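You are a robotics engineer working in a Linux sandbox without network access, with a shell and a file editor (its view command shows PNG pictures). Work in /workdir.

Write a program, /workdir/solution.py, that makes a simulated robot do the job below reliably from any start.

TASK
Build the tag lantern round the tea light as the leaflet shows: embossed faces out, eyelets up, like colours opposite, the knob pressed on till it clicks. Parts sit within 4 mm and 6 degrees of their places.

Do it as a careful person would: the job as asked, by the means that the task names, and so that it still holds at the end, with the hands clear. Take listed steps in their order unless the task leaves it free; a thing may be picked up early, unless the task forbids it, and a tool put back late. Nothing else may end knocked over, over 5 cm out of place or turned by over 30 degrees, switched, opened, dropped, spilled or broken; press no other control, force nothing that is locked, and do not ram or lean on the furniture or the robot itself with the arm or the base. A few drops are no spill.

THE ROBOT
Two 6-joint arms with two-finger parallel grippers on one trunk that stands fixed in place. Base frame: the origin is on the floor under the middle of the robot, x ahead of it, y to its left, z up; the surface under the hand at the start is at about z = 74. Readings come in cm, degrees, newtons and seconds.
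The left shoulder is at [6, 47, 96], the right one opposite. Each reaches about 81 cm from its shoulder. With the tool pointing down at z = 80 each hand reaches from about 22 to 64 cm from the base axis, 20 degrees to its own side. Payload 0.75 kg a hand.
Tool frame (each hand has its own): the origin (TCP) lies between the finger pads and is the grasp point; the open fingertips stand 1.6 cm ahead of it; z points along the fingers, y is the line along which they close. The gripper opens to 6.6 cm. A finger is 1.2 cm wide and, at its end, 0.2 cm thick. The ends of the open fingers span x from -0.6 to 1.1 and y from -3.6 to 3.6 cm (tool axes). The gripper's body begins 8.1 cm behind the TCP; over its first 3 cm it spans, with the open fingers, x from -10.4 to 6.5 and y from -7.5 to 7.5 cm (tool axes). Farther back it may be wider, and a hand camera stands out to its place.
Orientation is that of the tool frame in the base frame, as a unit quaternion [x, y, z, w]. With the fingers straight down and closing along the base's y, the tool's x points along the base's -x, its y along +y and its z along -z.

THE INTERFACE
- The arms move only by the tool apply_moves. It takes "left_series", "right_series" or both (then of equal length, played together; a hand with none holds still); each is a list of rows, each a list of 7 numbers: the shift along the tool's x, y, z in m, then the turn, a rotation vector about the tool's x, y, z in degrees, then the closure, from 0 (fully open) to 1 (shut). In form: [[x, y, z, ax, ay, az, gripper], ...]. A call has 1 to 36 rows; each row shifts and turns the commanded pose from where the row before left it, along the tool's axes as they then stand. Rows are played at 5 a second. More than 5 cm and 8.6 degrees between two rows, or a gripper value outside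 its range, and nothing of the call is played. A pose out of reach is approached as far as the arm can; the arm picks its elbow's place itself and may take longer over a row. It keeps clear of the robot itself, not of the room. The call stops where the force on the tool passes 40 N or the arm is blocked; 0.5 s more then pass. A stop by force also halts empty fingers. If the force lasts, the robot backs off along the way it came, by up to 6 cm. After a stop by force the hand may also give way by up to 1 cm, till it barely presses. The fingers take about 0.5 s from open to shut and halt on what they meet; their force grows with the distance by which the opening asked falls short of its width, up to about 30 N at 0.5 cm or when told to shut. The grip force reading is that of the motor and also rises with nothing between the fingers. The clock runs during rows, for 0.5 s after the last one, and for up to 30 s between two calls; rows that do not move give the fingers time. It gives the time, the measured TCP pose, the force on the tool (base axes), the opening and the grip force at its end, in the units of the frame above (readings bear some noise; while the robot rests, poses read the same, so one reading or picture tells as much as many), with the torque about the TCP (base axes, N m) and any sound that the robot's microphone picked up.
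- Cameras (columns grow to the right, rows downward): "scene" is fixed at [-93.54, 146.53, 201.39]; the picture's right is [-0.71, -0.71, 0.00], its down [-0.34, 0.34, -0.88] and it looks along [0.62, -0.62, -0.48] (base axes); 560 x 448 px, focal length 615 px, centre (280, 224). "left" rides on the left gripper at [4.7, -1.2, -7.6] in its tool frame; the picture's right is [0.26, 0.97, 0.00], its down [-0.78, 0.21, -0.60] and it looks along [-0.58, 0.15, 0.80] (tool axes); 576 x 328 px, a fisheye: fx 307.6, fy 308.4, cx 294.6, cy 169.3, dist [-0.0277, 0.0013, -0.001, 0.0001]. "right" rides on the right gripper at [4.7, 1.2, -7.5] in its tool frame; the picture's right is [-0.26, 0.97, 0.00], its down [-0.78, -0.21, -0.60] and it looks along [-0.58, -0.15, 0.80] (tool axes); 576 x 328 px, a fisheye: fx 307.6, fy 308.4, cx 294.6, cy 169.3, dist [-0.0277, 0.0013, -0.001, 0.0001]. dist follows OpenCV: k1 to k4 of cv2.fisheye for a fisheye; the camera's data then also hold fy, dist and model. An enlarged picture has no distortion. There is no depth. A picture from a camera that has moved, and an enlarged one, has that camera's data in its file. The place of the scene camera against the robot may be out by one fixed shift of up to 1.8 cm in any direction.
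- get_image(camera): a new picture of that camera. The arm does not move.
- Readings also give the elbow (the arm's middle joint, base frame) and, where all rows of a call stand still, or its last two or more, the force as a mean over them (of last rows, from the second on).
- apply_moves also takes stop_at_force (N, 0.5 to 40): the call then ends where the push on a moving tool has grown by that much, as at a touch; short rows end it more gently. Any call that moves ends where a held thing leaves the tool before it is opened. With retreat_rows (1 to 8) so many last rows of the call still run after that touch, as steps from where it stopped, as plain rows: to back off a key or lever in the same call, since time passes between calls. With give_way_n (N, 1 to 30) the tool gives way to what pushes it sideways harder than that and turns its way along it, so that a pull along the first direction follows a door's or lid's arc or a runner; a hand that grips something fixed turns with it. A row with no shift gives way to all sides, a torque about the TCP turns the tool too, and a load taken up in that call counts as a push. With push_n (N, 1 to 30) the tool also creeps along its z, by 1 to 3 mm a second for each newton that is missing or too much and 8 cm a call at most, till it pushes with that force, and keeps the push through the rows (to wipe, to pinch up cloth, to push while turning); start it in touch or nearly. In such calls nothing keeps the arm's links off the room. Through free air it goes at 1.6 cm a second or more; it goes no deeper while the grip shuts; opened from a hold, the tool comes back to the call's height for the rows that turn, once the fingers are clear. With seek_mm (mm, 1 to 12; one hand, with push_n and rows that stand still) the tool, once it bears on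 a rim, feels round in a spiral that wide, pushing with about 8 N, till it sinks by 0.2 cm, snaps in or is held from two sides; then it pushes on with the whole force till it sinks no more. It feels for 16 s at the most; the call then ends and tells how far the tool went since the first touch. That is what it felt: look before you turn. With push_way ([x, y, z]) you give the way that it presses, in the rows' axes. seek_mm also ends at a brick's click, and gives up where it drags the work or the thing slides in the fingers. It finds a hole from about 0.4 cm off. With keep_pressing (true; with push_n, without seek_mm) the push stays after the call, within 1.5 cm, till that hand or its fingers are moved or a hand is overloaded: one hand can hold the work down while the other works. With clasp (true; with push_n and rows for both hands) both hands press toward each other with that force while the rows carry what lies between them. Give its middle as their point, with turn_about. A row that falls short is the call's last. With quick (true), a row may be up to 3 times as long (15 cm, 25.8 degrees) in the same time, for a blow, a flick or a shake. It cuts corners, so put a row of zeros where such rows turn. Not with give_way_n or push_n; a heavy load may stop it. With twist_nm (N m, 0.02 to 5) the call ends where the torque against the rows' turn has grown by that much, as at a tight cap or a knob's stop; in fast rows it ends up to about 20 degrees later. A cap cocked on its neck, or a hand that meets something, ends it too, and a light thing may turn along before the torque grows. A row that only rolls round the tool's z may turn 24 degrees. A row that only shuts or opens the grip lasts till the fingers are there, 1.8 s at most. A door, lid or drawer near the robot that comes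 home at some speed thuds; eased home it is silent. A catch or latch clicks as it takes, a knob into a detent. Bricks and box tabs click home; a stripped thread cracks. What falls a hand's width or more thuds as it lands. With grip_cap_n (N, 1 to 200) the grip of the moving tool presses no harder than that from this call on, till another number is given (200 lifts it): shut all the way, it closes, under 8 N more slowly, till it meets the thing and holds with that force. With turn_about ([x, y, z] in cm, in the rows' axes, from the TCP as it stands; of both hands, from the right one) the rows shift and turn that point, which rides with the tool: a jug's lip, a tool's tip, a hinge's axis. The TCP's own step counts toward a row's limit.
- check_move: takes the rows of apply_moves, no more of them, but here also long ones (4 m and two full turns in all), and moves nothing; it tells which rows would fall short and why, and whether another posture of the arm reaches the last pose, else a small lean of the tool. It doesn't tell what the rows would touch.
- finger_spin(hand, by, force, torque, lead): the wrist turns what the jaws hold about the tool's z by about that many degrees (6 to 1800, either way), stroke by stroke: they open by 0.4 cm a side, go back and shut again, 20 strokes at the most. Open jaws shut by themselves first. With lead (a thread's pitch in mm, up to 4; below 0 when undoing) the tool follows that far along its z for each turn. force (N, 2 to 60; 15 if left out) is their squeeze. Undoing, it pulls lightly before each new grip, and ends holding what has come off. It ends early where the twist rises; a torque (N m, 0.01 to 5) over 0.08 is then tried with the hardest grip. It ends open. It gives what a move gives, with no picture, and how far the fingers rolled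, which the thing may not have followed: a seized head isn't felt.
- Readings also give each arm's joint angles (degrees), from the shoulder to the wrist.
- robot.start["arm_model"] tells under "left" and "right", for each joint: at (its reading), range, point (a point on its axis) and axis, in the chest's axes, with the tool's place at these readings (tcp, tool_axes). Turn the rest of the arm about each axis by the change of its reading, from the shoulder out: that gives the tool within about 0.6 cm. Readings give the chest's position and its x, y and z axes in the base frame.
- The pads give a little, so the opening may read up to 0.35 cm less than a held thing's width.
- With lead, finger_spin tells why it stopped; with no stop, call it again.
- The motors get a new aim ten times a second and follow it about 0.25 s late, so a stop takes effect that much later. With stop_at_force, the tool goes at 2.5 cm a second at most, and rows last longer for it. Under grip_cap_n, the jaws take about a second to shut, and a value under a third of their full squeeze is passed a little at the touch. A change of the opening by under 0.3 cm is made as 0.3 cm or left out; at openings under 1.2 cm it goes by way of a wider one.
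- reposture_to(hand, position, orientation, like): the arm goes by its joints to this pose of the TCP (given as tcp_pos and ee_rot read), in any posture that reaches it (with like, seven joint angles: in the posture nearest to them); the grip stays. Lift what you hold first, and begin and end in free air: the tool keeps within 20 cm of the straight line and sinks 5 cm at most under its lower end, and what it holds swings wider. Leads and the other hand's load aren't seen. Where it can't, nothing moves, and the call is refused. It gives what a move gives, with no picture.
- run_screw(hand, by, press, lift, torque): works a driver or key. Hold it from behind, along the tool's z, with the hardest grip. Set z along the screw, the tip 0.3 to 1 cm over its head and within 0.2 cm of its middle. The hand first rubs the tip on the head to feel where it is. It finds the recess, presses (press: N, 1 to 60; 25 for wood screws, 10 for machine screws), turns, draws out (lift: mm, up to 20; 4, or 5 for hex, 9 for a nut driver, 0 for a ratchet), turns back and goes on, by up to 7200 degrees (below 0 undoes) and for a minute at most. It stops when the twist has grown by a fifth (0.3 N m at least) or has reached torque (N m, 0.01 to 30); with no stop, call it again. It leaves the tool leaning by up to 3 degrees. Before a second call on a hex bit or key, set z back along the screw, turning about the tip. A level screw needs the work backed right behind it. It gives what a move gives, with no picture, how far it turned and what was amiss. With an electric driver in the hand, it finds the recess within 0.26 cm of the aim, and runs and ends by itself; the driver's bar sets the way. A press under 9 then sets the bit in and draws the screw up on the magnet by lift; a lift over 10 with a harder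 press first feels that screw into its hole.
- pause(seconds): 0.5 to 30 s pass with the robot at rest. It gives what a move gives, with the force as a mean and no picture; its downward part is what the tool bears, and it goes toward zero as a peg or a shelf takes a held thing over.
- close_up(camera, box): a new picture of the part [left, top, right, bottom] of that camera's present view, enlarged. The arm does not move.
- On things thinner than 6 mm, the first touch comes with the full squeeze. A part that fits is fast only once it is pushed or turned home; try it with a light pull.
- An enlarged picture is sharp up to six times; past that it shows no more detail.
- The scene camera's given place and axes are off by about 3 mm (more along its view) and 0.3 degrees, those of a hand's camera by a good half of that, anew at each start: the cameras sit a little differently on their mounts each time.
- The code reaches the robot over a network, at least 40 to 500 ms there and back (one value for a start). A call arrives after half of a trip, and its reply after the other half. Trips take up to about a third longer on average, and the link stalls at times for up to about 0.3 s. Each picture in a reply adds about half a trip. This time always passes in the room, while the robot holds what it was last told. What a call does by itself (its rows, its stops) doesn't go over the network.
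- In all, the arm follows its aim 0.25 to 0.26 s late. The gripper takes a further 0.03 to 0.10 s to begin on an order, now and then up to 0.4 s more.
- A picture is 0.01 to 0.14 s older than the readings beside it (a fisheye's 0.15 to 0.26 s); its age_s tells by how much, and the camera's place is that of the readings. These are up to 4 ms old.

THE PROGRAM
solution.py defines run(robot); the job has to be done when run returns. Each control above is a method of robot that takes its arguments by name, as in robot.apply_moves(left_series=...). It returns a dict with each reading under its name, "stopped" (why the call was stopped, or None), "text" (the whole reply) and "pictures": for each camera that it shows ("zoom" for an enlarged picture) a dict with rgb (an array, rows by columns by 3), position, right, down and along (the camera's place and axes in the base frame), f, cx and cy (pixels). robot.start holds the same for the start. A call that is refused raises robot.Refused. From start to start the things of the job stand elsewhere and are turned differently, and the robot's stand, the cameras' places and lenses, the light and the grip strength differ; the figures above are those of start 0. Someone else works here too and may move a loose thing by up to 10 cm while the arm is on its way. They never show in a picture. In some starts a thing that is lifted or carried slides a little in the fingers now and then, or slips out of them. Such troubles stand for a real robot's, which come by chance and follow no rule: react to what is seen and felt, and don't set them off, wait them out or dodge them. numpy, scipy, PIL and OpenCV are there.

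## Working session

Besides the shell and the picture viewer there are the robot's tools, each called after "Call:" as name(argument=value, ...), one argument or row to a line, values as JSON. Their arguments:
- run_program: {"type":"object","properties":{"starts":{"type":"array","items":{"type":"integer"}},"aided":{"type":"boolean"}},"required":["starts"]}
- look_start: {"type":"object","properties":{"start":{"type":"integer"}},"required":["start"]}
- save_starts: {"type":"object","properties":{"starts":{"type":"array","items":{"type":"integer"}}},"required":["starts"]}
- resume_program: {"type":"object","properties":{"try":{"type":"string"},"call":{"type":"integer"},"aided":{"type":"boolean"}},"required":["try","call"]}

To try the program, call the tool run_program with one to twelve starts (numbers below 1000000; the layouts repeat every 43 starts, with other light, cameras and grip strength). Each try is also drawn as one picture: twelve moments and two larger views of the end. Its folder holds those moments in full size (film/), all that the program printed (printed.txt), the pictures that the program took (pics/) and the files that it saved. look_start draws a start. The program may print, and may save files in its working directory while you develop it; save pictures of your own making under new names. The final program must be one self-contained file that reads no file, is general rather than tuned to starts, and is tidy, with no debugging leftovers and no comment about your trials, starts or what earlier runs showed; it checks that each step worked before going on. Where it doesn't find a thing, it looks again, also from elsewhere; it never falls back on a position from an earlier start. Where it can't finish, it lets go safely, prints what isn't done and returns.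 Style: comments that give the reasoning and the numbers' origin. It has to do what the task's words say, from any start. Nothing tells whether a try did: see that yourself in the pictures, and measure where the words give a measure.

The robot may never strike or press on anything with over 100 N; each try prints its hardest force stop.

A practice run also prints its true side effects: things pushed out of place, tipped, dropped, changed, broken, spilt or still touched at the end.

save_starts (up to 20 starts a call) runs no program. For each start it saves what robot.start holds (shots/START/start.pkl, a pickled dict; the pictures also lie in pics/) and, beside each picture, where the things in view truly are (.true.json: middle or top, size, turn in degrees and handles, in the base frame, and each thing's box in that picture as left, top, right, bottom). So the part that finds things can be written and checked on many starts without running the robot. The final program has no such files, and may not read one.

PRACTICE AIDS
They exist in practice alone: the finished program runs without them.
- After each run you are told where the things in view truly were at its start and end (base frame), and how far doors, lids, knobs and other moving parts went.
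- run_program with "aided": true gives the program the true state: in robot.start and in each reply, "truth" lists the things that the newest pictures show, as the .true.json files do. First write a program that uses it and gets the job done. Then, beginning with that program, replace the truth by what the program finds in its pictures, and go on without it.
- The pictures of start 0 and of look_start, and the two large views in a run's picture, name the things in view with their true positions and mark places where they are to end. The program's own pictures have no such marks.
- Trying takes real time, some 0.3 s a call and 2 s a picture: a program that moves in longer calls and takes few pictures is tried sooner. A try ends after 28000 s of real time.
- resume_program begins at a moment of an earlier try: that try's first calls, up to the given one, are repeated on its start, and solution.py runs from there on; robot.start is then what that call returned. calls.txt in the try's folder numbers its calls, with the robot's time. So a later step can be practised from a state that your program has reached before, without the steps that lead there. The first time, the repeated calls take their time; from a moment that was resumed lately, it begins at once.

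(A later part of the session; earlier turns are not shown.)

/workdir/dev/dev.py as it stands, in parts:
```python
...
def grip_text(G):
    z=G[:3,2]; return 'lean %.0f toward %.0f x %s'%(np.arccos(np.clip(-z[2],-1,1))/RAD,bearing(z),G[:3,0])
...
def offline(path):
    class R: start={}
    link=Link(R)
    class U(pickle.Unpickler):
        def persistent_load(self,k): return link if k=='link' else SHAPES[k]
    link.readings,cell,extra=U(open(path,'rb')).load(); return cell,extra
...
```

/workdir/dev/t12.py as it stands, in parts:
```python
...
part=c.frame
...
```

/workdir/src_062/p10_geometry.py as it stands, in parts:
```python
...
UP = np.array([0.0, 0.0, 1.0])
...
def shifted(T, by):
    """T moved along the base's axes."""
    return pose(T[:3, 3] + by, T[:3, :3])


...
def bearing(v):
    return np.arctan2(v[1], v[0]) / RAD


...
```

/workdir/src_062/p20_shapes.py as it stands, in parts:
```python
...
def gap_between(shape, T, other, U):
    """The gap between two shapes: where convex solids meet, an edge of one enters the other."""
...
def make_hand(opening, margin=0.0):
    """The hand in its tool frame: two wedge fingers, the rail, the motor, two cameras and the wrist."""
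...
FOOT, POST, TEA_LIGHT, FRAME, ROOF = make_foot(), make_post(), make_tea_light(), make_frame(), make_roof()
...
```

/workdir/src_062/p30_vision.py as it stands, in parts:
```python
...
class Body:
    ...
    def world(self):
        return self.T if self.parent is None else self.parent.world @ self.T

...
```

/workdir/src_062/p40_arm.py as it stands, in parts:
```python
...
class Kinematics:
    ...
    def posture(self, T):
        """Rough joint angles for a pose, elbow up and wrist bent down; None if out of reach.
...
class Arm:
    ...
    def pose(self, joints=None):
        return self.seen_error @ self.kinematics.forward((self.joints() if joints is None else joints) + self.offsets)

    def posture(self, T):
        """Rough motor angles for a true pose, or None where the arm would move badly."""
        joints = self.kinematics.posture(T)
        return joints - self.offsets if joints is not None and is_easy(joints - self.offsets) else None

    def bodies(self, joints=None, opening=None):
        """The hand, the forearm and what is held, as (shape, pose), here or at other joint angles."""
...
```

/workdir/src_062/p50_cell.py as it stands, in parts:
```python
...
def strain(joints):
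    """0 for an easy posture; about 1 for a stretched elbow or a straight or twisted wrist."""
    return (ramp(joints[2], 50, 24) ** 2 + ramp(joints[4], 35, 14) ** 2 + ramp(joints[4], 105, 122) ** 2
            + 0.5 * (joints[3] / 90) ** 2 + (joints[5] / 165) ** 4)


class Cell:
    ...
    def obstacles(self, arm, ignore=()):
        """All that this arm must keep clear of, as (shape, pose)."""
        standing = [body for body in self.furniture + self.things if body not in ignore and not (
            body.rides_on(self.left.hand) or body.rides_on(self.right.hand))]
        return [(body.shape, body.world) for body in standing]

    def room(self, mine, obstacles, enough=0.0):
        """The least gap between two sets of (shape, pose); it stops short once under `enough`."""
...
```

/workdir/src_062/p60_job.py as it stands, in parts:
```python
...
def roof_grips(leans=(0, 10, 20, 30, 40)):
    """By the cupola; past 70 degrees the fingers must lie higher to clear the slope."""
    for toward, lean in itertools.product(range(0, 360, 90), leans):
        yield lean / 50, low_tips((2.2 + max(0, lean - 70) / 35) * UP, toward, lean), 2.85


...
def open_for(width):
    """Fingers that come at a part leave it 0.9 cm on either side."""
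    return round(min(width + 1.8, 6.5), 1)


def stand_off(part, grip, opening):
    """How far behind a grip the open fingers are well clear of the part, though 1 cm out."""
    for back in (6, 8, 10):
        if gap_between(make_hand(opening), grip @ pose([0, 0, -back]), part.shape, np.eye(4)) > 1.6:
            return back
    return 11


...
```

```bash
cd /workdir; ls runs/063_start594/*.pkl | head -40; cat dev/tumble.py; cat dev/load.py; cat src/p50_cell.py
```

```text
runs/063_start594/fail_745_plan.pkl
runs/063_start594/fail_766_plan.pkl
runs/063_start594/fail_788_plan.pkl
runs/063_start594/fail_808_plan.pkl
runs/063_start594/fail_829_plan.pkl
runs/063_start594/fail_851_plan.pkl
runs/063_start594/fail_873_plan.pkl
runs/063_start594/fail_896_plan.pkl
runs/063_start594/fail_919_plan.pkl
runs/063_start594/fail_940_plan.pkl
runs/063_start594/fail_962_plan.pkl
runs/063_start594/fail_983_plan.pkl
import sys; sys.path.insert(0,'/workdir/dev')
from dev import *
import dev
_ex=Survey.examine
FIRST=[None]; ON=[False]
def examine(self,arm,part,look,place):
    r=_ex(self,arm,part,look,place)
    if ON[0]: dump('one_%d'%NC[0],self,part,place,r[1],TRUTH)
    return r
Survey.examine=examine
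@after(Survey,'overlook')
def _(self,r,*a):
    if ON[0]: dump('over_%d'%NC[0],self,r,TRUTH)
def tip(c,arm,part,grips,tilt,near,rng):
    """lets the part go tilted, on open ground or beside something"""
    size=part.shape.high-part.shape.low
    def seats(grip):
        for yaw in range(0,360,30):
            for way in (1,-1):
                R=turn([0,0,yaw])@turn([0,way*tilt,0])@turn([0,0,90-bearing(grip[:3,1])])
                if near is None:
                    for k,spot in enumerate(c.spare_spots(arm,part,np.linalg.norm(size)/2,[])[:1] if False else SPOTS): yield rng.random()*.5+k/10,shifted(resting(part.shape,R,spot),.4*UP)
                else:
                    for b in near:
                        d=unit(R[:,2]*[1,1,0])
                        for off in np.arange(2,8,.4):
                            p=b.at+d*off; T=shifted(resting(part.shape,R,np.r_[p[:2],c.ground(p)]),.4*UP)
                            if c.room([(part.shape,T)],c.obstacles(arm,[part]))>.25:
                                if off<6: yield rng.random()*.5,T
                                break
    SPOTS=c.spare_spots(arm,part,np.linalg.norm(size)/2,[])[:4]
    plan=c.plan(arm,part,grips,seats,3)
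    if not plan: log('cannot tip'); return False
    grip,width,seat=plan
    c.park(c.other(arm)); c.take(arm,part,grip,width); c.lift(arm)
    c.travel(arm,arm.carrying(shifted(seat,3*UP)),.3); arm.line(arm.carrying(seat),step=.6,free=False)
    c.let_go(arm); c.link.call('pause',seconds=2); c.park(arm); c.forget(part)
    return True
def run(robot):
    try:
        c=Builder(robot); c.survey(); rng=np.random.default_rng(int(abs(c.foot.at[0])*1000))
        with contextlib.suppress(Trouble): c.find(c.right,c.knob)
        which=rng.integers(2)
        jobs=[(c.right,c.roof,[(0,*g[1:]) for g in roof_grips(range(0,71,10))],(55,c.tags) if which else (100,None)),
              (c.left,c.frame,[(0,*g[1:]) for g in frame_grips()],(rng.choice([45,65]),c.posts)),
              (c.left,c.tea_light,[(0,*g[1:]) for g in tea_light_grips(range(0,76,15))],(rng.choice([90,115]),None))]
        for arm,part,grips,(tilt,near) in jobs:
            try:
                log('#### TIP',part.name,tilt,near is not None)
                ON[0]=False
                if not tip(c,arm,part,grips,tilt,near,rng): continue
                checkpoint(c,'tip%d'%NC[0]); ON[0]=True
                c.find(arm,part); log('#### FOUND',err(part)); ON[0]=False
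                def step():
                    if tilt_of(part.world)<15 and not c.worker.held: return True
                    c.lay_anew(arm,part)
                c.keep_trying(arm,part,step); c.park(c.worker); c.forget(part); c.find(arm,part); log('#### RIGHTED',err(part))
            except Trouble as t:
                log('#### FAILED',part.name,t,[t for n,L in TRUTH.items() if part.name in n for t in [(L[-1]['centre'],L[-1]['tilt'])]])
                with contextlib.suppress(Trouble): c.back_off(c.worker); c.clear_hands()
        log('ALL DONE')
    except Exception: log(traceback.format_exc())
import glob,pickle,sys,time
for _f in sorted(glob.glob('/workdir/src/p*.py')): exec(compile(open(_f).read(),_f,'exec'))
np.set_printoptions(precision=2,suppress=True,linewidth=170)
def overlay(view,bodies,gamma=.7,hand=False):
    im=(np.clip(view.rgb[:,:,::-1]/255,0,1)**gamma*255).astype('u1').copy()
    for b in bodies:
        e=Edges(view,b,bodies,[],most=600)
        if not e.count: continue
        m,w=nearest_edge(e,3)
        for u,mm,ww in zip(e.pixels,m,w):
            col=(0,255,0) if abs(mm)<1.6 and ww>.25 else (0,0,255)
            cv2.circle(im,(int((u[0]-.5)*16),int((u[1]-.5)*16)),13,col,-1,cv2.LINE_AA,4)
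    if hand:
        for b in view.blockers:
            for c in (b.shape.corners[:32],b.shape.corners[32:64]) if len(b.shape.corners)>100 and b.name in('left','right') else ():
                P=apply(b.world,c); H=ConvexHull(c)
                S=np.vstack([P[s[i]]+np.linspace(0,1,30)[:,None]*(P[s[(i+1)%3]]-P[s[i]]) for s in H.simplices for i in range(3)])
                S=S[(S-view.camera.at)@view.camera.world[:3,2]>.3]
                for u in view.project(S):
                    if abs(u).max()<2000: cv2.circle(im,(int(u[0]),int(u[1])),1,(255,255,0),-1)
    return im
def sheet(ims,cols=3,sc=1.,out='/tmp/a.png',names=None):
    ims=[cv2.resize(i,None,fx=sc,fy=sc,interpolation=cv2.INTER_AREA if sc<1 else cv2.INTER_CUBIC) if sc!=1 else i for i in ims]
    h=max(i.shape[0] for i in ims); w=max(i.shape[1] for i in ims); rows=(len(ims)+cols-1)//cols
    M=np.zeros((rows*h,cols*w,3),np.uint8)
    for k,i in enumerate(ims):
        r,c=divmod(k,cols); M[r*h:r*h+i.shape[0],c*w:c*w+i.shape[1]]=i
        cv2.putText(M,str(names[k] if names else k),(c*w+3,r*h+13),0,0.45,(0,255,255),1)
    cv2.imwrite(out,M)
def campose(p): return pose(p['position'],np.array([p['right'],p['down'],p['along']]).T)


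# ======================================================================================
# The cell: both arms among the things, free paths, and looking.
# ======================================================================================

def strain(joints):
    """0 for an easy posture; about 1 for a stretched elbow or a straight or twisted wrist."""
    return (ramp(joints[2], 50, 24) ** 2 + ramp(joints[4], 35, 14) ** 2 + ramp(joints[4], 105, 122) ** 2
            + 0.5 * (joints[3] / 90) ** 2 + (joints[5] / 165) ** 4)


class Cell:
    def __init__(self, robot):
        self.link = Link(robot)
        self.left, self.right = Arm(self.link, "left"), Arm(self.link, "right")
        table, stand = ((15, 100), (-75, 75), (60, TABLE_Z)), ((-25, 20), (-65, 65), (60, 86))
        wall = (-25, 100), (-75, -62), (60, 140)
        self.furniture = [Body(np.eye(4), make_blocks(box)) for box in (table, stand, wall)]
        self.things = []
        self.last_look, self.stale = None, []  # where a hand last looked from, and where that came to nothing

    def other(self, arm):
        return self.right if arm is self.left else self.left

    def obstacles(self, arm, ignore=()):
        """All that this arm must keep clear of, as (shape, pose)."""
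        standing = [body for body in self.furniture + self.things if body not in ignore and not (
            body.rides_on(self.left.hand) or body.rides_on(self.right.hand))]
        return [(body.shape, body.world) for body in standing]

    def room(self, mine, obstacles, enough=0.0):
        """The least gap between two sets of (shape, pose); it stops short once under `enough`."""
        least = 6.0
        for shape, T in mine:
            for other, U in obstacles:
                least = min(least, gap_between(shape, T, other, U))
                if least < enough:
                    return least
        return least

    def choose(self, arm, options, obstacles, margin=0.2):
        """The best of several plans, each (cost, [(tool pose, opening), ...], *whatever is to be returned).

        Strained postures and narrow gaps add to the cost."""
        postures, gaps, ranked = {}, {}, []
        for cost, stations, *rest in options:
            keys = [((np.round(T, 3) + 0.0).tobytes(), opening) for T, opening in stations]
            for key, (T, _) in zip(keys, stations):
                if key not in postures:
                    postures[key] = arm.posture(T)
                if postures[key] is None:
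                    break
            else:
                ranked.append((cost + max(strain(postures[key]) for key in keys), keys, stations, rest))
        best, best_cost = None, np.inf
        for cost, keys, stations, rest in sorted(ranked, key=lambda plan: plan[0]):
            if cost >= best_cost:
                break
            for key, (T, opening) in zip(keys, stations):
                if key not in gaps:
                    gaps[key] = self.room([(make_hand(opening), T), arm.bodies(postures[key])[1]], obstacles, margin)
                if gaps[key] < margin:
                    break
            else:
                cost += sum(0.6 * ramp(gaps[key], margin + 1.0, margin) ** 2 for key in keys)
                if cost < best_cost:
                    best, best_cost = rest, cost
        return best

    def travel(self, arm, T, margin=1.5):
        """Goes to a pose by the joints, over whatever stands between."""
        arm.seen_error = np.eye(4)
        first, last = arm.joints(), arm.posture(T)
        last = None if last is None else arm.solve(T, last)
        if last is None:
            raise Trouble(f"the {arm.side} arm can't reach {np.round(T[:3, 3])}")
        obstacles = self.obstacles(arm) + self.other(arm).bodies()
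        ends = [(arm.pose(end)[:3, 3], self.room(arm.bodies(end), obstacles, -9) - 0.15) for end in (first, last)]
        if ends[1][1] < -0.3:
            raise Trouble(f"there is no room for the {arm.side} hand at {np.round(T[:3, 3])}")

        def is_free(a, b):
            path = pace([a, b])
            for joints in path[len(path) // 2:] + path[:len(path) // 2]:
                mine = arm.bodies(joints)
                if is_easy(a) and is_easy(b) and not is_easy(joints):
                    return False
                # Within 5 cm of either end the gap may be as narrow as it is there.
                tcp = mine[0][1][:3, 3]
                need = min(margin, *(gap + 0.3 * max(0, np.linalg.norm(tcp - at) - 5) for at, gap in ends))
                if self.room(mine, obstacles, need) < need:
                    return False
            return True

        if is_free(first, last):
            return arm.follow(pace([first, last]))
        # Routes grow from both ends until two of them meet: first up, then back along the fingers, then anyhow.
        routes, random = ([[first]], [[last]]), np.random.default_rng(0)
        for attempt in range(240):
            own, others = routes[attempt % 2], routes[1 - attempt % 2]
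            stage = attempt // 2
            route = own[-1] if stage < 6 else own[random.integers(len(own))]
            here = arm.pose(route[-1])
            step = -5 * here[:3, 2] if stage % 2 else 6 * UP
            if stage >= 6:
                step, here = step + random.normal(size=3) * 5, here @ pose(R=turn(random.normal(size=3) * 12))
            via = arm.solve(shifted(here, step), route[-1])
            if via is not None and is_easy(via) and is_free(route[-1], via):
                own.append(route + [via])
                for far in others[::-1][:4]:
                    if is_free(via, far[-1]):
                        route = own[-1] + far[::-1]
                        return arm.follow(pace(route[::-1] if attempt % 2 else route))
        raise Trouble(f"the {arm.side} arm has no free way to {np.round(T[:3, 3])}")

    def draw_clear(self, arm):
        """The robot keeps its arms some 2.5 cm apart, and from there lets them move only away from
        each other. Of the 3 cm moves in 26 directions, the one that leaves the most room is made."""
        others, obstacles = self.other(arm).bodies(), self.obstacles(arm)

        def room_at(T):
            mine = arm.bodies(arm.reach(T))
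            return min(self.room(mine, others, -9), self.room(mine, obstacles, -9) + 3)

        ends = [shifted(arm.pose(), 3 * unit(way)) for way in itertools.product((1, 0, -1), repeat=3) if any(way)]
        arm.line(max((T for T in ends if arm.posture(T) is not None), key=room_at, default=arm.pose()), step=3.5)

    def picture(self, arm, points=None, pad=0.6):
        """An enlarged picture of these points and `pad` cm round them, or the camera's whole view."""
        blockers = [arm.hand, self.other(arm).hand] + self.things
        if points is None or not len(points):
            picture = self.link.call("get_image", camera=arm.side)["pictures"][arm.side]
            gain = white_balance(picture["rgb"], arm.gain)
            arm.gain = 0.7 * arm.gain + 0.3 * gain  # exposure changes with the view; enlarged pictures get the mean
            return View(picture, arm.camera, blockers, gain)
        local = apply(inverse(arm.camera.world), points)
        pixels = project(arm.lens, local)
        pad *= arm.lens["f"] / np.linalg.norm(local, axis=1).min()
        low, high = np.maximum(pixels.min(0) - pad, 0), np.minimum(pixels.max(0) + pad, HAND_PICTURE)
        half = np.minimum(max(48, (high - low).max() / 2), HAND_PICTURE / 2)  # 96 pixels make a sixfold zoom
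        middle = np.clip((low + high) / 2, half, HAND_PICTURE - half)
        box = [int(value) for value in (*(middle - half), *(middle + half))]
        picture = self.link.call("close_up", camera=arm.side, box=box)["pictures"]["zoom"]
        return View(picture, arm.camera, blockers, arm.gain)

    def viewpoint(self, arm, points, distance, slant, azimuth=None, extra=(), sight=()):
        """A free pose from which the camera sees the points, from about `distance` cm away,
        `slant` degrees off the vertical and, if given, looking toward one of the `azimuth` directions.

        `extra` lists further obstacles, and `sight` what may hide the points."""
        middle = points.mean(0)
        obstacles = self.obstacles(arm) + self.other(arm).bodies() + list(extra)
        radial = bearing(middle - arm.shoulder)
        ranked = []
        for toward, lean, roll, up, far in itertools.product(
                range(-75, 76, 15), (0, 15, 30, 45, 60), (0, -45, 45, -90, 90), (15, 3), (1, 1.2, 1.45, 1.75)):
            T = tool((0, 0, 0), radial + toward, lean, roll)
            way = T[:3, :3] @ arm.mount[:3, :3] @ [0, -np.sin(up * RAD), np.cos(up * RAD)]
            cost = ((np.arccos(-way[2]) / RAD - slant) / 15) ** 2 + 3 * (far - 1) + abs(roll) / 300 + 0.2 * (up < 10)
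            if azimuth is not None:
                cost += (np.abs(wrap(bearing(way) - np.array(azimuth))).min() / 20) ** 2
            if cost < 6:
                eye = middle - way * distance * far
                T[:3, 3] = eye - T[:3, :3] @ arm.mount[:3, 3]
                joints = arm.posture(T)
                if joints is not None:
                    cost += 3 * any(np.linalg.norm(T[:3, 3] - at) < 6 for at in self.stale)
                    ranked.append((cost + strain(joints), joints, T, eye))
        best, best_cost = None, np.inf
        for cost, joints, T, eye in sorted(ranked, key=lambda option: option[0]):
            if cost >= best_cost:
                break
            mine = arm.bodies(joints)
            cost += 8 * (1 - in_sight(eye, points, [*sight, *mine]).mean())
            if cost < best_cost and self.room(mine, obstacles, 2.5) >= 2.5:
                best, best_cost = T, cost
        if best is None:
            raise Trouble(f"the {arm.side} hand finds no place to look from")
        self.last_look = best[:3, 3]
        return best


def pace(route):
    """Joint angles along a route, one set for a row; each leg starts and ends gently."""
    path = []
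    for a, b in zip(route, route[1:]):
        # About 3 cm or 7 degrees of the tool's motion make the longest step.
        length = np.abs((b - a) / [3, 3, 4, 7, 7, 7]).max()
        count = int(1.4 * length) + 2 if length > 0 else 0
        path += [a + (b - a) * (1 - np.cos(np.pi * k / count)) / 2 for k in range(1, count + 1)]
    return path or [route[-1]]


HAND_PICTURE = np.array([576, 328])
```

```bash
cd /workdir; cat src/p20_shapes.py
```

```text
# ======================================================================================
# Shapes: what the parts and the hand look like, as edges to be found in pictures and
# convex solids that hide what lies behind them.
# ======================================================================================

class Shape:
    """Edge samples (point, direction, the normals of both faces) and convex solids."""

    def __init__(self, *colours):
        self.colours = colours  # tests for what lies inside an edge; most parts have just one
        self.samples = np.zeros((0, 16))
        self.solids = []
        self.corners = np.zeros((0, 3))
        self.dots = np.zeros((0, 3))  # along the solids' edges, for measuring gaps

    def edge(self, a, b, n1, n2, smooth=False, inner=False, colour=0, sided=False, step=0.2, margin=0.08):
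        """A smooth edge shows only as an outline; behind an inner one lies the part itself;
        a sided one is the rim of its first face, and shows only with that."""
        a, b = np.array(a, float), np.array(b, float)
        length = np.linalg.norm(b - a)
        margin = min(margin, length / 3)
        count = max(1, int(round((length - 2 * margin) / step)))
        at = margin + (np.arange(count) + 0.5) * (length - 2 * margin) / count
        rest = np.r_[(b - a) / length, unit(np.array([n1, n2], float)).ravel(), smooth, inner, colour, sided]
        rows = np.c_[a + at[:, None] * rest[:3], np.tile(rest, (count, 1))]
        self.samples = np.vstack([self.samples, rows])

    def loop(self, corners, face, hole=False, **options):
        """The rim of a flat face, or of a hole in it; corners run anticlockwise about `face`."""
        for a, b in zip(corners, np.roll(corners, -1, axis=0)):
            self.edge(a, b, face, np.cross(b - a, face) * (-1 if hole else 1), **options)

    def solid(self, points, edges=True, **options):
        hull, dots = ConvexHull(points), [self.dots]
        for i, neighbours in enumerate(hull.neighbors):
            for j in neighbours[neighbours > i]:
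                n1, n2 = hull.equations[i, :3], hull.equations[j, :3]
                if n1 @ n2 < 0.9999:
                    a, b = points[np.intersect1d(hull.simplices[i], hull.simplices[j])]
                    dots.append(np.linspace(a, b, min(int(np.linalg.norm(b - a) / 0.7), 24) + 2))
                    if edges:
                        self.edge(a, b, n1, n2, **{"smooth": n1 @ n2 > 0.75, **options})
        dots = np.vstack(dots)
        self.dots = dots[np.unique(np.round(dots / 0.25), axis=0, return_index=True)[1]]
        self.solids.append(hull_planes(points))
        self.corners = np.vstack([self.corners, points])
        self.low, self.high = self.corners.min(0), self.corners.max(0)
        return self

    def distance(self, points, far=6.0):
        """How near the nearest of the points comes (never overstated; below 0 inside)."""
        points = points[((points > self.low - far) & (points < self.high + far)).all(1)]
        if not len(points):
            return far
        return min(far, *((points @ planes[:, :3].T + planes[:, 3]).max(1).min() for planes in self.solids))

    def hides(self, eye, points):
        """Which of the points the solids hide from the eye (both in the shape's frame)."""
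        hidden = np.zeros(len(points), bool)
        if not len(points) or (np.maximum(eye, points.max(0)) < self.low).any() or (
                np.minimum(eye, points.min(0)) > self.high).any():
            return hidden
        way = eye - points
        far = np.linalg.norm(way, axis=1)
        way = way / far[:, None]
        for planes in self.solids:
            if (planes[:, :3] @ eye + planes[:, 3]).max() < 0:
                continue  # the camera's own housing
            height = points @ planes[:, :3].T + planes[:, 3] + 0.015  # an edge must not hide itself
            rate = way @ planes[:, :3].T
            cross = -height / np.where(np.abs(rate) < 1e-9, 1e-9, rate)
            enter = np.where(rate < 0, cross, 0).max(1).clip(0)
            leave = np.where(rate >= 0, cross, np.inf).min(1)
            hidden |= enter < np.minimum(leave, far)
        return hidden


def gap_between(shape, T, other, U):
    """The gap between two shapes: where convex solids meet, an edge of one enters the other."""
    across = inverse(U) @ T
    corners = apply(across, shape.corners)
    apart = np.maximum(corners.min(0) - other.high, other.low - corners.max(0)).max()
    if apart > 3:
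        return apart
    near = other.distance(apply(across, shape.dots))
    return min(near, shape.distance(apply(inverse(across), other.dots)))


def square(half, z, centre=(0, 0)):
    return np.array([[centre[0] + half * x, centre[1] + half * y, z]
                     for x, y in ((1, -1), (1, 1), (-1, 1), (-1, -1))])


def circle(radius, z, centre=(0, 0), sides=24):
    return round_stack((radius, z), sides=sides) + [centre[0], centre[1], 0]


TABLE_Z = 74.0
BOARD_Z = TABLE_Z + 0.8
FOOT_HEIGHT = 2.2
PITCH = 3.15  # sockets, posts and the frame's holes lie this far from both centre lines
CORNERS = [np.array([x * PITCH, y * PITCH, 0.0]) for x, y in ((1, 1), (-1, 1), (-1, -1), (1, -1))]
SOCKET_DEPTH = 1.6
RECESS_DEPTH = 0.5
POST_LENGTH = 12.6
PIN_LENGTH = 0.8
TAG_WIDTH, TAG_HEIGHT = 5.4, 10.8
FRAME_HEIGHT = 1.0
SPIGOT_DEPTH = 1.0
CUPOLA_TOP = 3.6
FINGER_END = (-0.16, 0.8), (0, 0.28), 1.6  # its span along the tool's x, outward from the pad, and its z


def make_foot():
    """Origin: the middle of the top face."""
    shape = Shape(is_walnut)
    shape.solid(square_stack((5, -FOOT_HEIGHT), (5, 0)), edges=False)
    shape.loop(square(5, 0), UP, margin=0.5, step=0.3)
    shape.loop(square(5, -FOOT_HEIGHT)[::-1], -UP, margin=0.5, step=0.6)
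    for corner in CORNERS:
        shape.loop(square(0.825, 0, corner), UP, hole=True, inner=True, margin=0.12)
    shape.loop(circle(2.0, 0, sides=40), UP, hole=True, inner=True, step=0.4)
    return shape


def make_post():
    """Origin: the middle of the lower end. A groove 0.32 wide runs down each face."""
    shape = Shape(is_black)
    top = POST_LENGTH
    shape.solid(square_stack((0.8, 0), (0.8, top)), edges=False)
    shape.solid(round_stack((0.35, top), (0.35, top + 0.5), (0.15, top + PIN_LENGTH), sides=8), edges=False)
    for k in range(4):
        x, y, _ = turn([0, 0, 90 * k]).T
        shape.edge(0.8 * (x + y), 0.8 * (x + y) + (top - 0.15) * UP, x, y, step=0.3)
        for side in (y, -y):
            lip, mouth = 0.8 * x + 0.16 * side, 0.8 * x + 0.24 * side + top * UP
            shape.edge(lip, lip + (top - 0.3) * UP, x, -side, inner=True, step=0.7)
            shape.edge(lip, 0.8 * (x + side), x, -UP, step=0.08, margin=0.05)
            shape.edge(mouth, 0.8 * (x + side) + top * UP, x, UP, step=0.1, margin=0.04)
            shape.edge(mouth, mouth - 0.35 * x, -side, UP, inner=True, step=0.1, margin=0.04)
    return shape


def make_tag(colour):
    """Origin: the middle of the lower edge; the embossed, coloured face looks along +x."""
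    shape = Shape(colour, is_card)
    y, z = TAG_WIDTH / 2, TAG_HEIGHT
    face = np.array([[0.1, y, 0], [0.1, y, z - 0.73], [0.1, y - 0.73, z],
                     [0.1, 0.73 - y, z], [0.1, -y, z - 0.73], [0.1, -y, 0]])
    shape.solid(np.vstack([face, face * [-1, 1, 1]]), edges=False)
    x = np.array([1.0, 0, 0])
    for a, b in zip(face, np.roll(face, -1, axis=0)):
        # The coloured face counts wherever it shows; the bare back and rim only where they make the outline.
        rim = unit(np.cross(b - a, x))
        shape.edge(a, b, x, rim, sided=True, step=0.25)
        shape.edge(a, b, rim, x, smooth=True, colour=1, sided=True, step=0.25)
        shape.edge(a - 0.2 * x, b - 0.2 * x, rim, -x, smooth=True, colour=1, step=0.25)
    return shape


def make_tea_light():
    """Origin: the middle of the underside."""
    shape = Shape(is_white).solid(round_stack((1.9, 0), (1.9, 1.65), sides=40))
    return shape.solid(round_stack((0.3, 1.65), (0.42, 2.3), (0.05, 3.6), sides=8), edges=False)


def make_frame():
    """Origin: the middle of the underside."""
    shape = Shape(is_walnut)
    for k in range(4):
        shape.solid(box_corners((2.2, 4.5), (-4.5, 4.5), (0, FRAME_HEIGHT)) @ turn([0, 0, 90 * k]), edges=False)
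    for z, way in ((FRAME_HEIGHT, 1), (0, -1)):
        shape.loop(square(4.5, z)[::way], way * UP, step=0.3)
        shape.loop(square(2.2, z)[::way], way * UP, hole=True, inner=True, step=0.3)
    for corner in CORNERS:
        shape.loop(circle(0.4, FRAME_HEIGHT, corner, sides=12), UP, hole=True, inner=True)
    return shape


def make_roof():
    """Origin: the middle of the eaves' underside; below it the spigot, above the cupola and its pin."""
    shape = Shape(is_copper)
    shape.solid(square_stack((4.3, 0), (4.3, 0.2), (1.47, 1.97)), step=0.3)
    shape.solid(square_stack((1.49, 1.96), (1.49, CUPOLA_TOP - 0.2), (1.3, CUPOLA_TOP)), inner=True, step=0.15)
    shape.solid(round_stack((0.3, 0), (0.3, 0.6), (0.17, PIN_LENGTH), sides=12) + CUPOLA_TOP * UP, inner=True)
    return shape.solid(square_stack((2.1, -SPIGOT_DEPTH), (2.1, 0)), edges=False)


def make_knob():
    """Origin: the middle; the hole is in the flange, at the lower end."""
    shape = Shape(is_black).solid(round_stack((0.8, -1.1), (0.8, -0.9), (0.66, -0.7), sides=20), step=0.15)
    shape.loop(circle(0.3, -1.1, sides=12)[::-1], -UP, hole=True, inner=True)
    ball = (0.66, -0.7), (1.0, -0.2), (1.0, 0.6), (0.65, 1.0), (0.02, 1.1)
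    return shape.solid(round_stack(*ball, sides=20), smooth=True, step=0.15)


def finger_section(x, y, z, opening, side):
    return box_corners(x, (side * (opening / 2 + y[0]), side * (opening / 2 + y[1])), (z,))


def make_fingertips(opening):
    """The fingers' last 3 cm in the tool frame, whose outline the hand's own camera sees."""
    shape = Shape(is_black)
    for side in (1, -1):
        root = finger_section((-1.24, 1.42), (0.29, 1.5), -1.4, opening, side)
        shape.solid(np.vstack([finger_section(*FINGER_END, opening, side), root]), smooth=True, step=0.08)
    shape.samples = shape.samples[shape.samples[:, 2] > -1.3]
    return shape


@functools.lru_cache(None)
def make_hand(opening, margin=0.0):
    """The hand in its tool frame: two wedge fingers, the rail, the motor, two cameras and the wrist."""
    shape = Shape()
    m = margin
    sections = (FINGER_END, ((-2.8, 2.8), (0.35, 2.2), -4.0), ((-2.8, 2.8), (0.45, 2.7), -5.5),
                ((-2.1, 2.1), (0.45, 2.7), -8.1))
    for side in (1, -1):
        shape.solid(np.vstack([finger_section(np.add(x, (-m, m)), np.add(y, (-m, m)), z + m * (z > 0), opening, side)
                               for x, y, z in sections]), edges=False)
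    for x, y, z in (((-2.2, 2.2), (-7.5, 7.5), (-10.8, -8.1)), ((-3.6, 3.6), (-4.5, 4.5), (-11.0, -10.2)),
                    ((-4.2, 2.2), (-3.0, 3.0), (-20.0, -10.2)), ((-13.5, -4.0), (-2.4, 2.4), (-15.0, -9.4)),
                    ((2.2, 6.5), (-2.4, 2.4), (-10.6, -8.1)), ((-4.2, 4.2), (-4.2, 4.2), (-23.0, -17.0))):
        shape.solid(box_corners(*[(low - m, high + m) for low, high in (x, y, z)]), edges=False)
    return shape


def make_blocks(*boxes):
    """An obstacle made of boxes, each given by its ranges in x, y and z."""
    shape = Shape()
    for box in boxes:
        shape.solid(box_corners(*box), edges=False)
    return shape


# The boards' origins are the middles of their top faces, x pointing away from the robot.
SLAB = (-13, 13), (-13, 13), (TABLE_Z - BOARD_Z, 0)
POST_PLACES = [(8.5, y) for y in (-9, -3, 3, 9)]
TAG_PLACES = [(x, y) for x in (4, 10) for y in (-5.5, 5.5)]
POST_BOARD = make_blocks(SLAB, ((6.7, 10.3), (-10.9, 10.9), (0, 1.4)),
                         *[((-8.5, -0.5), (y - 0.5, y + 0.5), (0, 0.8)) for y in (2.3, 9.9)])
TAG_BOARD = make_blocks(SLAB, ((-9.5, -3.4), (1.4, 7.5), (0, 1.0)),
                        *[((x - 1, x + 1), (y - 3.2, y + 3.2), (0, 2.2)) for x, y in TAG_PLACES])
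FOREARM = make_blocks(((-3.2, 3.2), (-3.2, 3.2), (-3, 33)))
FOOT, POST, TEA_LIGHT, FRAME, ROOF = make_foot(), make_post(), make_tea_light(), make_frame(), make_roof()
PINK_TAG, TEAL_TAG, KNOB = make_tag(is_pink), make_tag(is_teal), make_knob()
```

```bash
cd /workdir/dev; cat > u1.py <<'E'
from dev import *
for n in (766,788,808,829,873,896,940):
    c,_=offline(f'/workdir/runs/063_start594/fail_{n}_plan.pkl'); part=c.roof; arm=c.right
    obs=c.obstacles(arm,[part])
    print(n,part.at,'axis bearing',round(bearing(part.world[:3,2])),'radial',round(bearing(part.at-arm.shoulder)))
    for cost,g,w in roof_grips(range(60,91,10)):
        T=part.world@g
        if T[2,2]>-0.3: continue
        o=open_for(w); so=stand_off(part,g,o)
        sts=[(T,o),(shifted(T,4*UP),w),(T@pose([0,0,-so]),o)]
        out=[]
        for U,op in sts:
            q=arm.posture(U)
            out.append('-' if q is None else '%.2f/%.1f'%(c.room([(make_hand(op),U),arm.bodies(q)[1]],obs,-9),strain(q)))
        print('   ',grip_text(T),so,out,'self gap %.2f'%gap_between(make_hand(o),g,ROOF,np.eye(4)))
E
python u1.py; sed -n 1,140p ../src/p40_arm.py
```

```text
766 [ 46.67 -47.55  77.41] axis bearing 151 radial -1
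    lean 71 toward -30 x [ 0.29 -0.15  0.95] 6 ['-7.00/1.0', '-3.81/0.9', '-5.86/0.8'] self gap 0.66
    lean 61 toward -30 x [ 0.42 -0.23  0.87] 6 ['-', '-1.17/0.9', '-2.20/0.8'] self gap 0.60
    lean 51 toward -30 x [ 0.55 -0.31  0.78] 6 ['-2.37/0.9', '0.72/0.8', '0.72/0.7'] self gap 0.61
    lean 41 toward -30 x [ 0.66 -0.37  0.66] 6 ['0.17/0.8', '2.73/0.7', '1.42/0.6'] self gap 0.46
788 [ 37.45 -32.71  78.21] axis bearing 151 radial 24
    lean 71 toward -29 x [ 0.29 -0.16  0.95] 6 ['-7.00/0.4', '-3.52/0.4', '-8.06/0.3'] self gap 0.66
    lean 61 toward -29 x [ 0.42 -0.23  0.87] 6 ['-4.30/0.4', '-4.02/0.4', '-8.61/0.3'] self gap 0.60
    lean 51 toward -29 x [ 0.55 -0.3   0.78] 6 ['-4.55/0.4', '-4.55/0.4', '-7.36/0.3'] self gap 0.61
    lean 41 toward -29 x [ 0.66 -0.36  0.66] 6 ['-4.50/0.4', '-3.43/0.3', '-5.24/0.2'] self gap 0.46
808 [ 40.47 -47.56  77.4 ] axis bearing 150 radial -1
    lean 71 toward -30 x [ 0.28 -0.16  0.95] 6 ['-6.93/0.9', '-3.89/0.8', '-6.03/0.6'] self gap 0.66
    lean 61 toward -30 x [ 0.42 -0.24  0.88] 6 ['-5.19/0.9', '-1.19/0.9', '-5.36/0.7'] self gap 0.60
    lean 51 toward -30 x [ 0.54 -0.31  0.78] 6 ['-2.46/0.9', '-1.35/0.8', '-5.39/0.7'] self gap 0.61
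    lean 41 toward -30 x [ 0.65 -0.37  0.66] 6 ['-1.30/0.9', '-1.30/0.7', '-3.79/0.6'] self gap 0.46
829 [ 37.58 -31.52  78.23] axis bearing -149 radial 26
    lean 71 toward 30 x [0.28 0.17 0.94] 6 ['-', '-', '-'] self gap 0.66
    lean 61 toward 30 x [0.42 0.25 0.87] 6 ['-', '-', '-'] self gap 0.60
    lean 51 toward 30 x [0.54 0.32 0.77] 6 ['-', '-', '-'] self gap 0.61
    lean 41 toward 30 x [0.65 0.38 0.65] 6 ['-', '-', '-'] self gap 0.46
873 [ 48.23 -47.9   77.38] axis bearing 90 radial -1
    lean 72 toward -90 x [ 0.01 -0.32  0.95] 6 ['-6.99/0.2', '-4.00/0.2', '-6.10/0.2'] self gap 0.66
    lean 62 toward -90 x [ 0.01 -0.48  0.88] 6 ['-5.30/0.2', '-1.95/0.2', '-2.45/0.2'] self gap 0.60
    lean 52 toward -90 x [ 0.01 -0.62  0.78] 6 ['-2.58/0.1', '-0.99/0.1', '-1.13/0.1'] self gap 0.61
    lean 42 toward -90 x [ 0.   -0.75  0.66] 6 ['-1.83/0.1', '0.95/0.1', '1.61/0.1'] self gap 0.46
896 [ 42.43 -48.19  77.38] axis bearing 91 radial -2
    lean 72 toward -89 x [ 0.01 -0.32  0.95] 6 ['-7.00/0.2', '-4.00/0.2', '-6.10/0.2'] self gap 0.66
    lean 62 toward -89 x [ 0.01 -0.48  0.88] 6 ['-5.30/0.2', '-1.30/0.2', '-2.45/0.1'] self gap 0.60
    lean 52 toward -89 x [ 0.01 -0.62  0.78] 6 ['-2.58/0.1', '0.60/0.1', '-0.37/0.1'] self gap 0.61
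    lean 42 toward -90 x [ 0.01 -0.75  0.66] 6 ['-0.27/0.1', '2.39/0.1', '2.19/0.1'] self gap 0.46
940 [ 36.49 -33.26  78.37] axis bearing 85 radial 24
    lean 71 toward -92 x [-0.05 -0.32  0.94] 6 ['-6.93/0.1', '-2.93/0.1', '-4.98/0.4'] self gap 0.66
    lean 61 toward -91 x [-0.06 -0.48  0.87] 6 ['-4.22/0.1', '-1.02/0.1', '-2.88/0.1'] self gap 0.60
    lean 51 toward -91 x [-0.06 -0.63  0.78] 6 ['-1.49/0.1', '0.64/0.1', '-1.69/0.1'] self gap 0.61
    lean 41 toward -90 x [-0.06 -0.75  0.66] 6 ['0.55/0.1', '0.62/0.1', '-1.52/0.0'] self gap 0.46


# ======================================================================================
# The arms.
# ======================================================================================

class Kinematics:
    """The six real joints of robot.start["arm_model"] (its third one is a dummy)."""

    JOINTS = [0, 1, 3, 4, 5, 6]

    def __init__(self, model, chest):
        self.home = np.array(model["at"])[self.JOINTS]
        self.limits = np.array(model["range"])[self.JOINTS]
        self.points = apply(chest, np.array(model["point"])[self.JOINTS])
        self.axes = unit(np.array(model["axis"])[self.JOINTS]) @ chest[:3, :3].T
        self.tool = chest @ rigid(model["tcp"], model["tool_axes"])

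    def chain(self, joints):
        """The tool's pose, and a point on each joint's axis with that axis."""
        R, shift = np.eye(3), np.zeros(3)
        points, axes = np.empty((6, 3)), np.empty((6, 3))
        for i, angle in enumerate(joints - self.home):
            points[i], axes[i] = R @ self.points[i] + shift, R @ self.axes[i]
            R = R @ turn(self.axes[i] * angle)
            shift = points[i] - R @ self.points[i]
        return pose(shift, R) @ self.tool, points, axes

    def forward(self, joints):
        return self.chain(joints)[0]

    def posture(self, T):
        """Rough joint angles for a pose, elbow up and wrist bent down; None if out of reach.

        By the arm model both links are 30.3 cm long, the upper one is set off by 11.3
        degrees, and the TCP lies 20 cm beyond the wrist."""
        wrist = T[:3, 3] - 20 * T[:3, 2] - self.points[1]
        far = np.linalg.norm(wrist)
        if far > 60.5:
            return None
        bend, slope = np.arccos(far / 60.6) / RAD, np.arccos(wrist[2] / far) / RAD
        R = turn([0, -slope - bend, 0]) @ turn([0, 0, -bearing(wrist)]) @ T[:3, :3]
        mirror = np.sign(self.axes[0, 2])  # the left arm counts its rolling joints the other way
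        return np.array([mirror * bearing(wrist), slope - bend - 11.3, 2 * bend + 11.3,
                         mirror * bearing(R[:, 2]), tilt_of(R), mirror * bearing([-R[2, 0], R[2, 1]])])

    def solve(self, T, joints):
        """Joint angles for a pose, by damped Newton steps from `joints`; None if out of reach."""
        for _ in range(30):
            now, points, axes = self.chain(joints)
            miss = np.r_[T[:3, 3] - now[:3, 3], cv2.Rodrigues(T[:3, :3] @ now[:3, :3].T)[0].ravel() / RAD]
            if np.abs(miss).max() < 2e-3:
                return joints
            J = np.vstack([RAD * np.cross(axes, now[:3, 3] - points).T, axes.T])
            step = J.T @ np.linalg.solve(J @ J.T + 1e-5 * np.eye(6), miss)
            joints = joints + step * min(1.0, 25 / np.abs(step).max())
        return None


def is_easy(joints):
    """Inside the joints' ranges, clear of a straight elbow or wrist, where the arm stalls or swings
    round, and with the elbow at most 8 cm farther out than the shoulder: a wall stands beside the table."""
    outward = -30 * np.sin(joints[0] * RAD) * np.sin(joints[1] * RAD)
    inside = (joints > [-170, -100, 24, -125, 14, -168]) & (joints < [170, 67, 165, 125, 122, 168])
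    return outward < 8 and inside.all()


# How far a hand may truly be from its readings: at first, and once the offsets are known.
RAW_DOUBT = (1.2, 1.2, 0.8, 3.5, 3.5, 3.0)
HAND_DOUBT = (0.25, 0.25, 0.25, 0.5, 0.5, 0.7)
SOFTNESS = np.array([1, 1, 1, 3, 3, 3])  # of the joints, against each other: the wrist has the smaller motors


class Link:
    """The robot, its latest readings, and whether it has heard something click home."""

    def __init__(self, robot):
        self.robot, self.readings, self.clicked = robot, robot.start, False

    def call(self, control, **arguments):
        try:
            reply = getattr(self.robot, control)(**arguments)
        except self.robot.Refused as refusal:
            raise Trouble(f"{control} was refused: {refusal}") from refusal
        if "time_s" in reply:
            self.readings = reply
        if "out of reach" in reply["text"]:  # such a call isn't stopped, but it ends somewhere else
            reply["stopped"] = reply["stopped"] or "it would have met the other arm or a joint's limit"
        self.clicked |= any(line.startswith("heard") and ("snap" in line or "click" in line)
                            for line in reply["text"].splitlines())
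        return reply


class Arm:
    """One arm, with what has been learnt about its errors.

    Three poses are kept apart: the commanded one, the one that the motors read (which
    trails the command by the joints' friction) and the true one (the readings plus fixed
    joint offsets, plus what the latest picture showed beyond them)."""

    def __init__(self, link, side):
        start = link.robot.start
        self.link, self.side = link, side
        chest = rigid(start["chest position"], start["chest axes"])
        self.kinematics = Kinematics(start["arm_model"][side], chest)
        self.shoulder = self.kinematics.points[1]
        self.command = self.read_pose()
        self.closure = 0.0
        self.offsets = np.zeros(6)
        self.seen_error = np.eye(4)
        self.doubt = RAW_DOUBT
        # Per joint, command minus reading = sag + direction * friction; both are learnt.
        self.lag = np.c_[np.zeros(6), [0.35, 0.65, 0.2, 0.2, 0.1, 0.2]]
        self.lag_doubt = np.array([np.diag([0.2, 0.12]) ** 2] * 6)
        picture = start["pictures"][side]
        self.lens = {key: value for key, value in picture.items() if key != "rgb"}
        self.gain = white_balance(picture["rgb"], np.ones(3))
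        eye = rigid(picture["position"], [picture[axis] for axis in ("right", "down", "along")])
        self.mount = inverse(self.command) @ eye
        # What is held rides on the pads; it can slide on them and pivot about the closing line.
        self.pads = Body(np.eye(4), doubt=(0.2, 0.12, 0.2, 0.8, 2.0, 1.0))
        self.held = None
        self.refresh()

    def refresh(self):
        """New bodies for the hand and its camera; earlier pictures keep theirs."""
        self.hand = Body(self.pose(), make_hand(round(self.reading("opening"), 1)), doubt=self.doubt, name=self.side)
        self.camera = Body(self.mount, parent=self.hand)
        self.pads.parent = self.hand

    def hold(self, part, grip):
        """The fingers have shut on a part; `grip` is the tool's pose in the part's frame."""
        self.pads.T = np.eye(4)
        part.T, part.parent, self.held = inverse(grip), self.pads, part

    def release(self):
        """What was held is held no longer; returns it."""
        part, self.held = self.held, None
        if part:
            part.attach(None)
```

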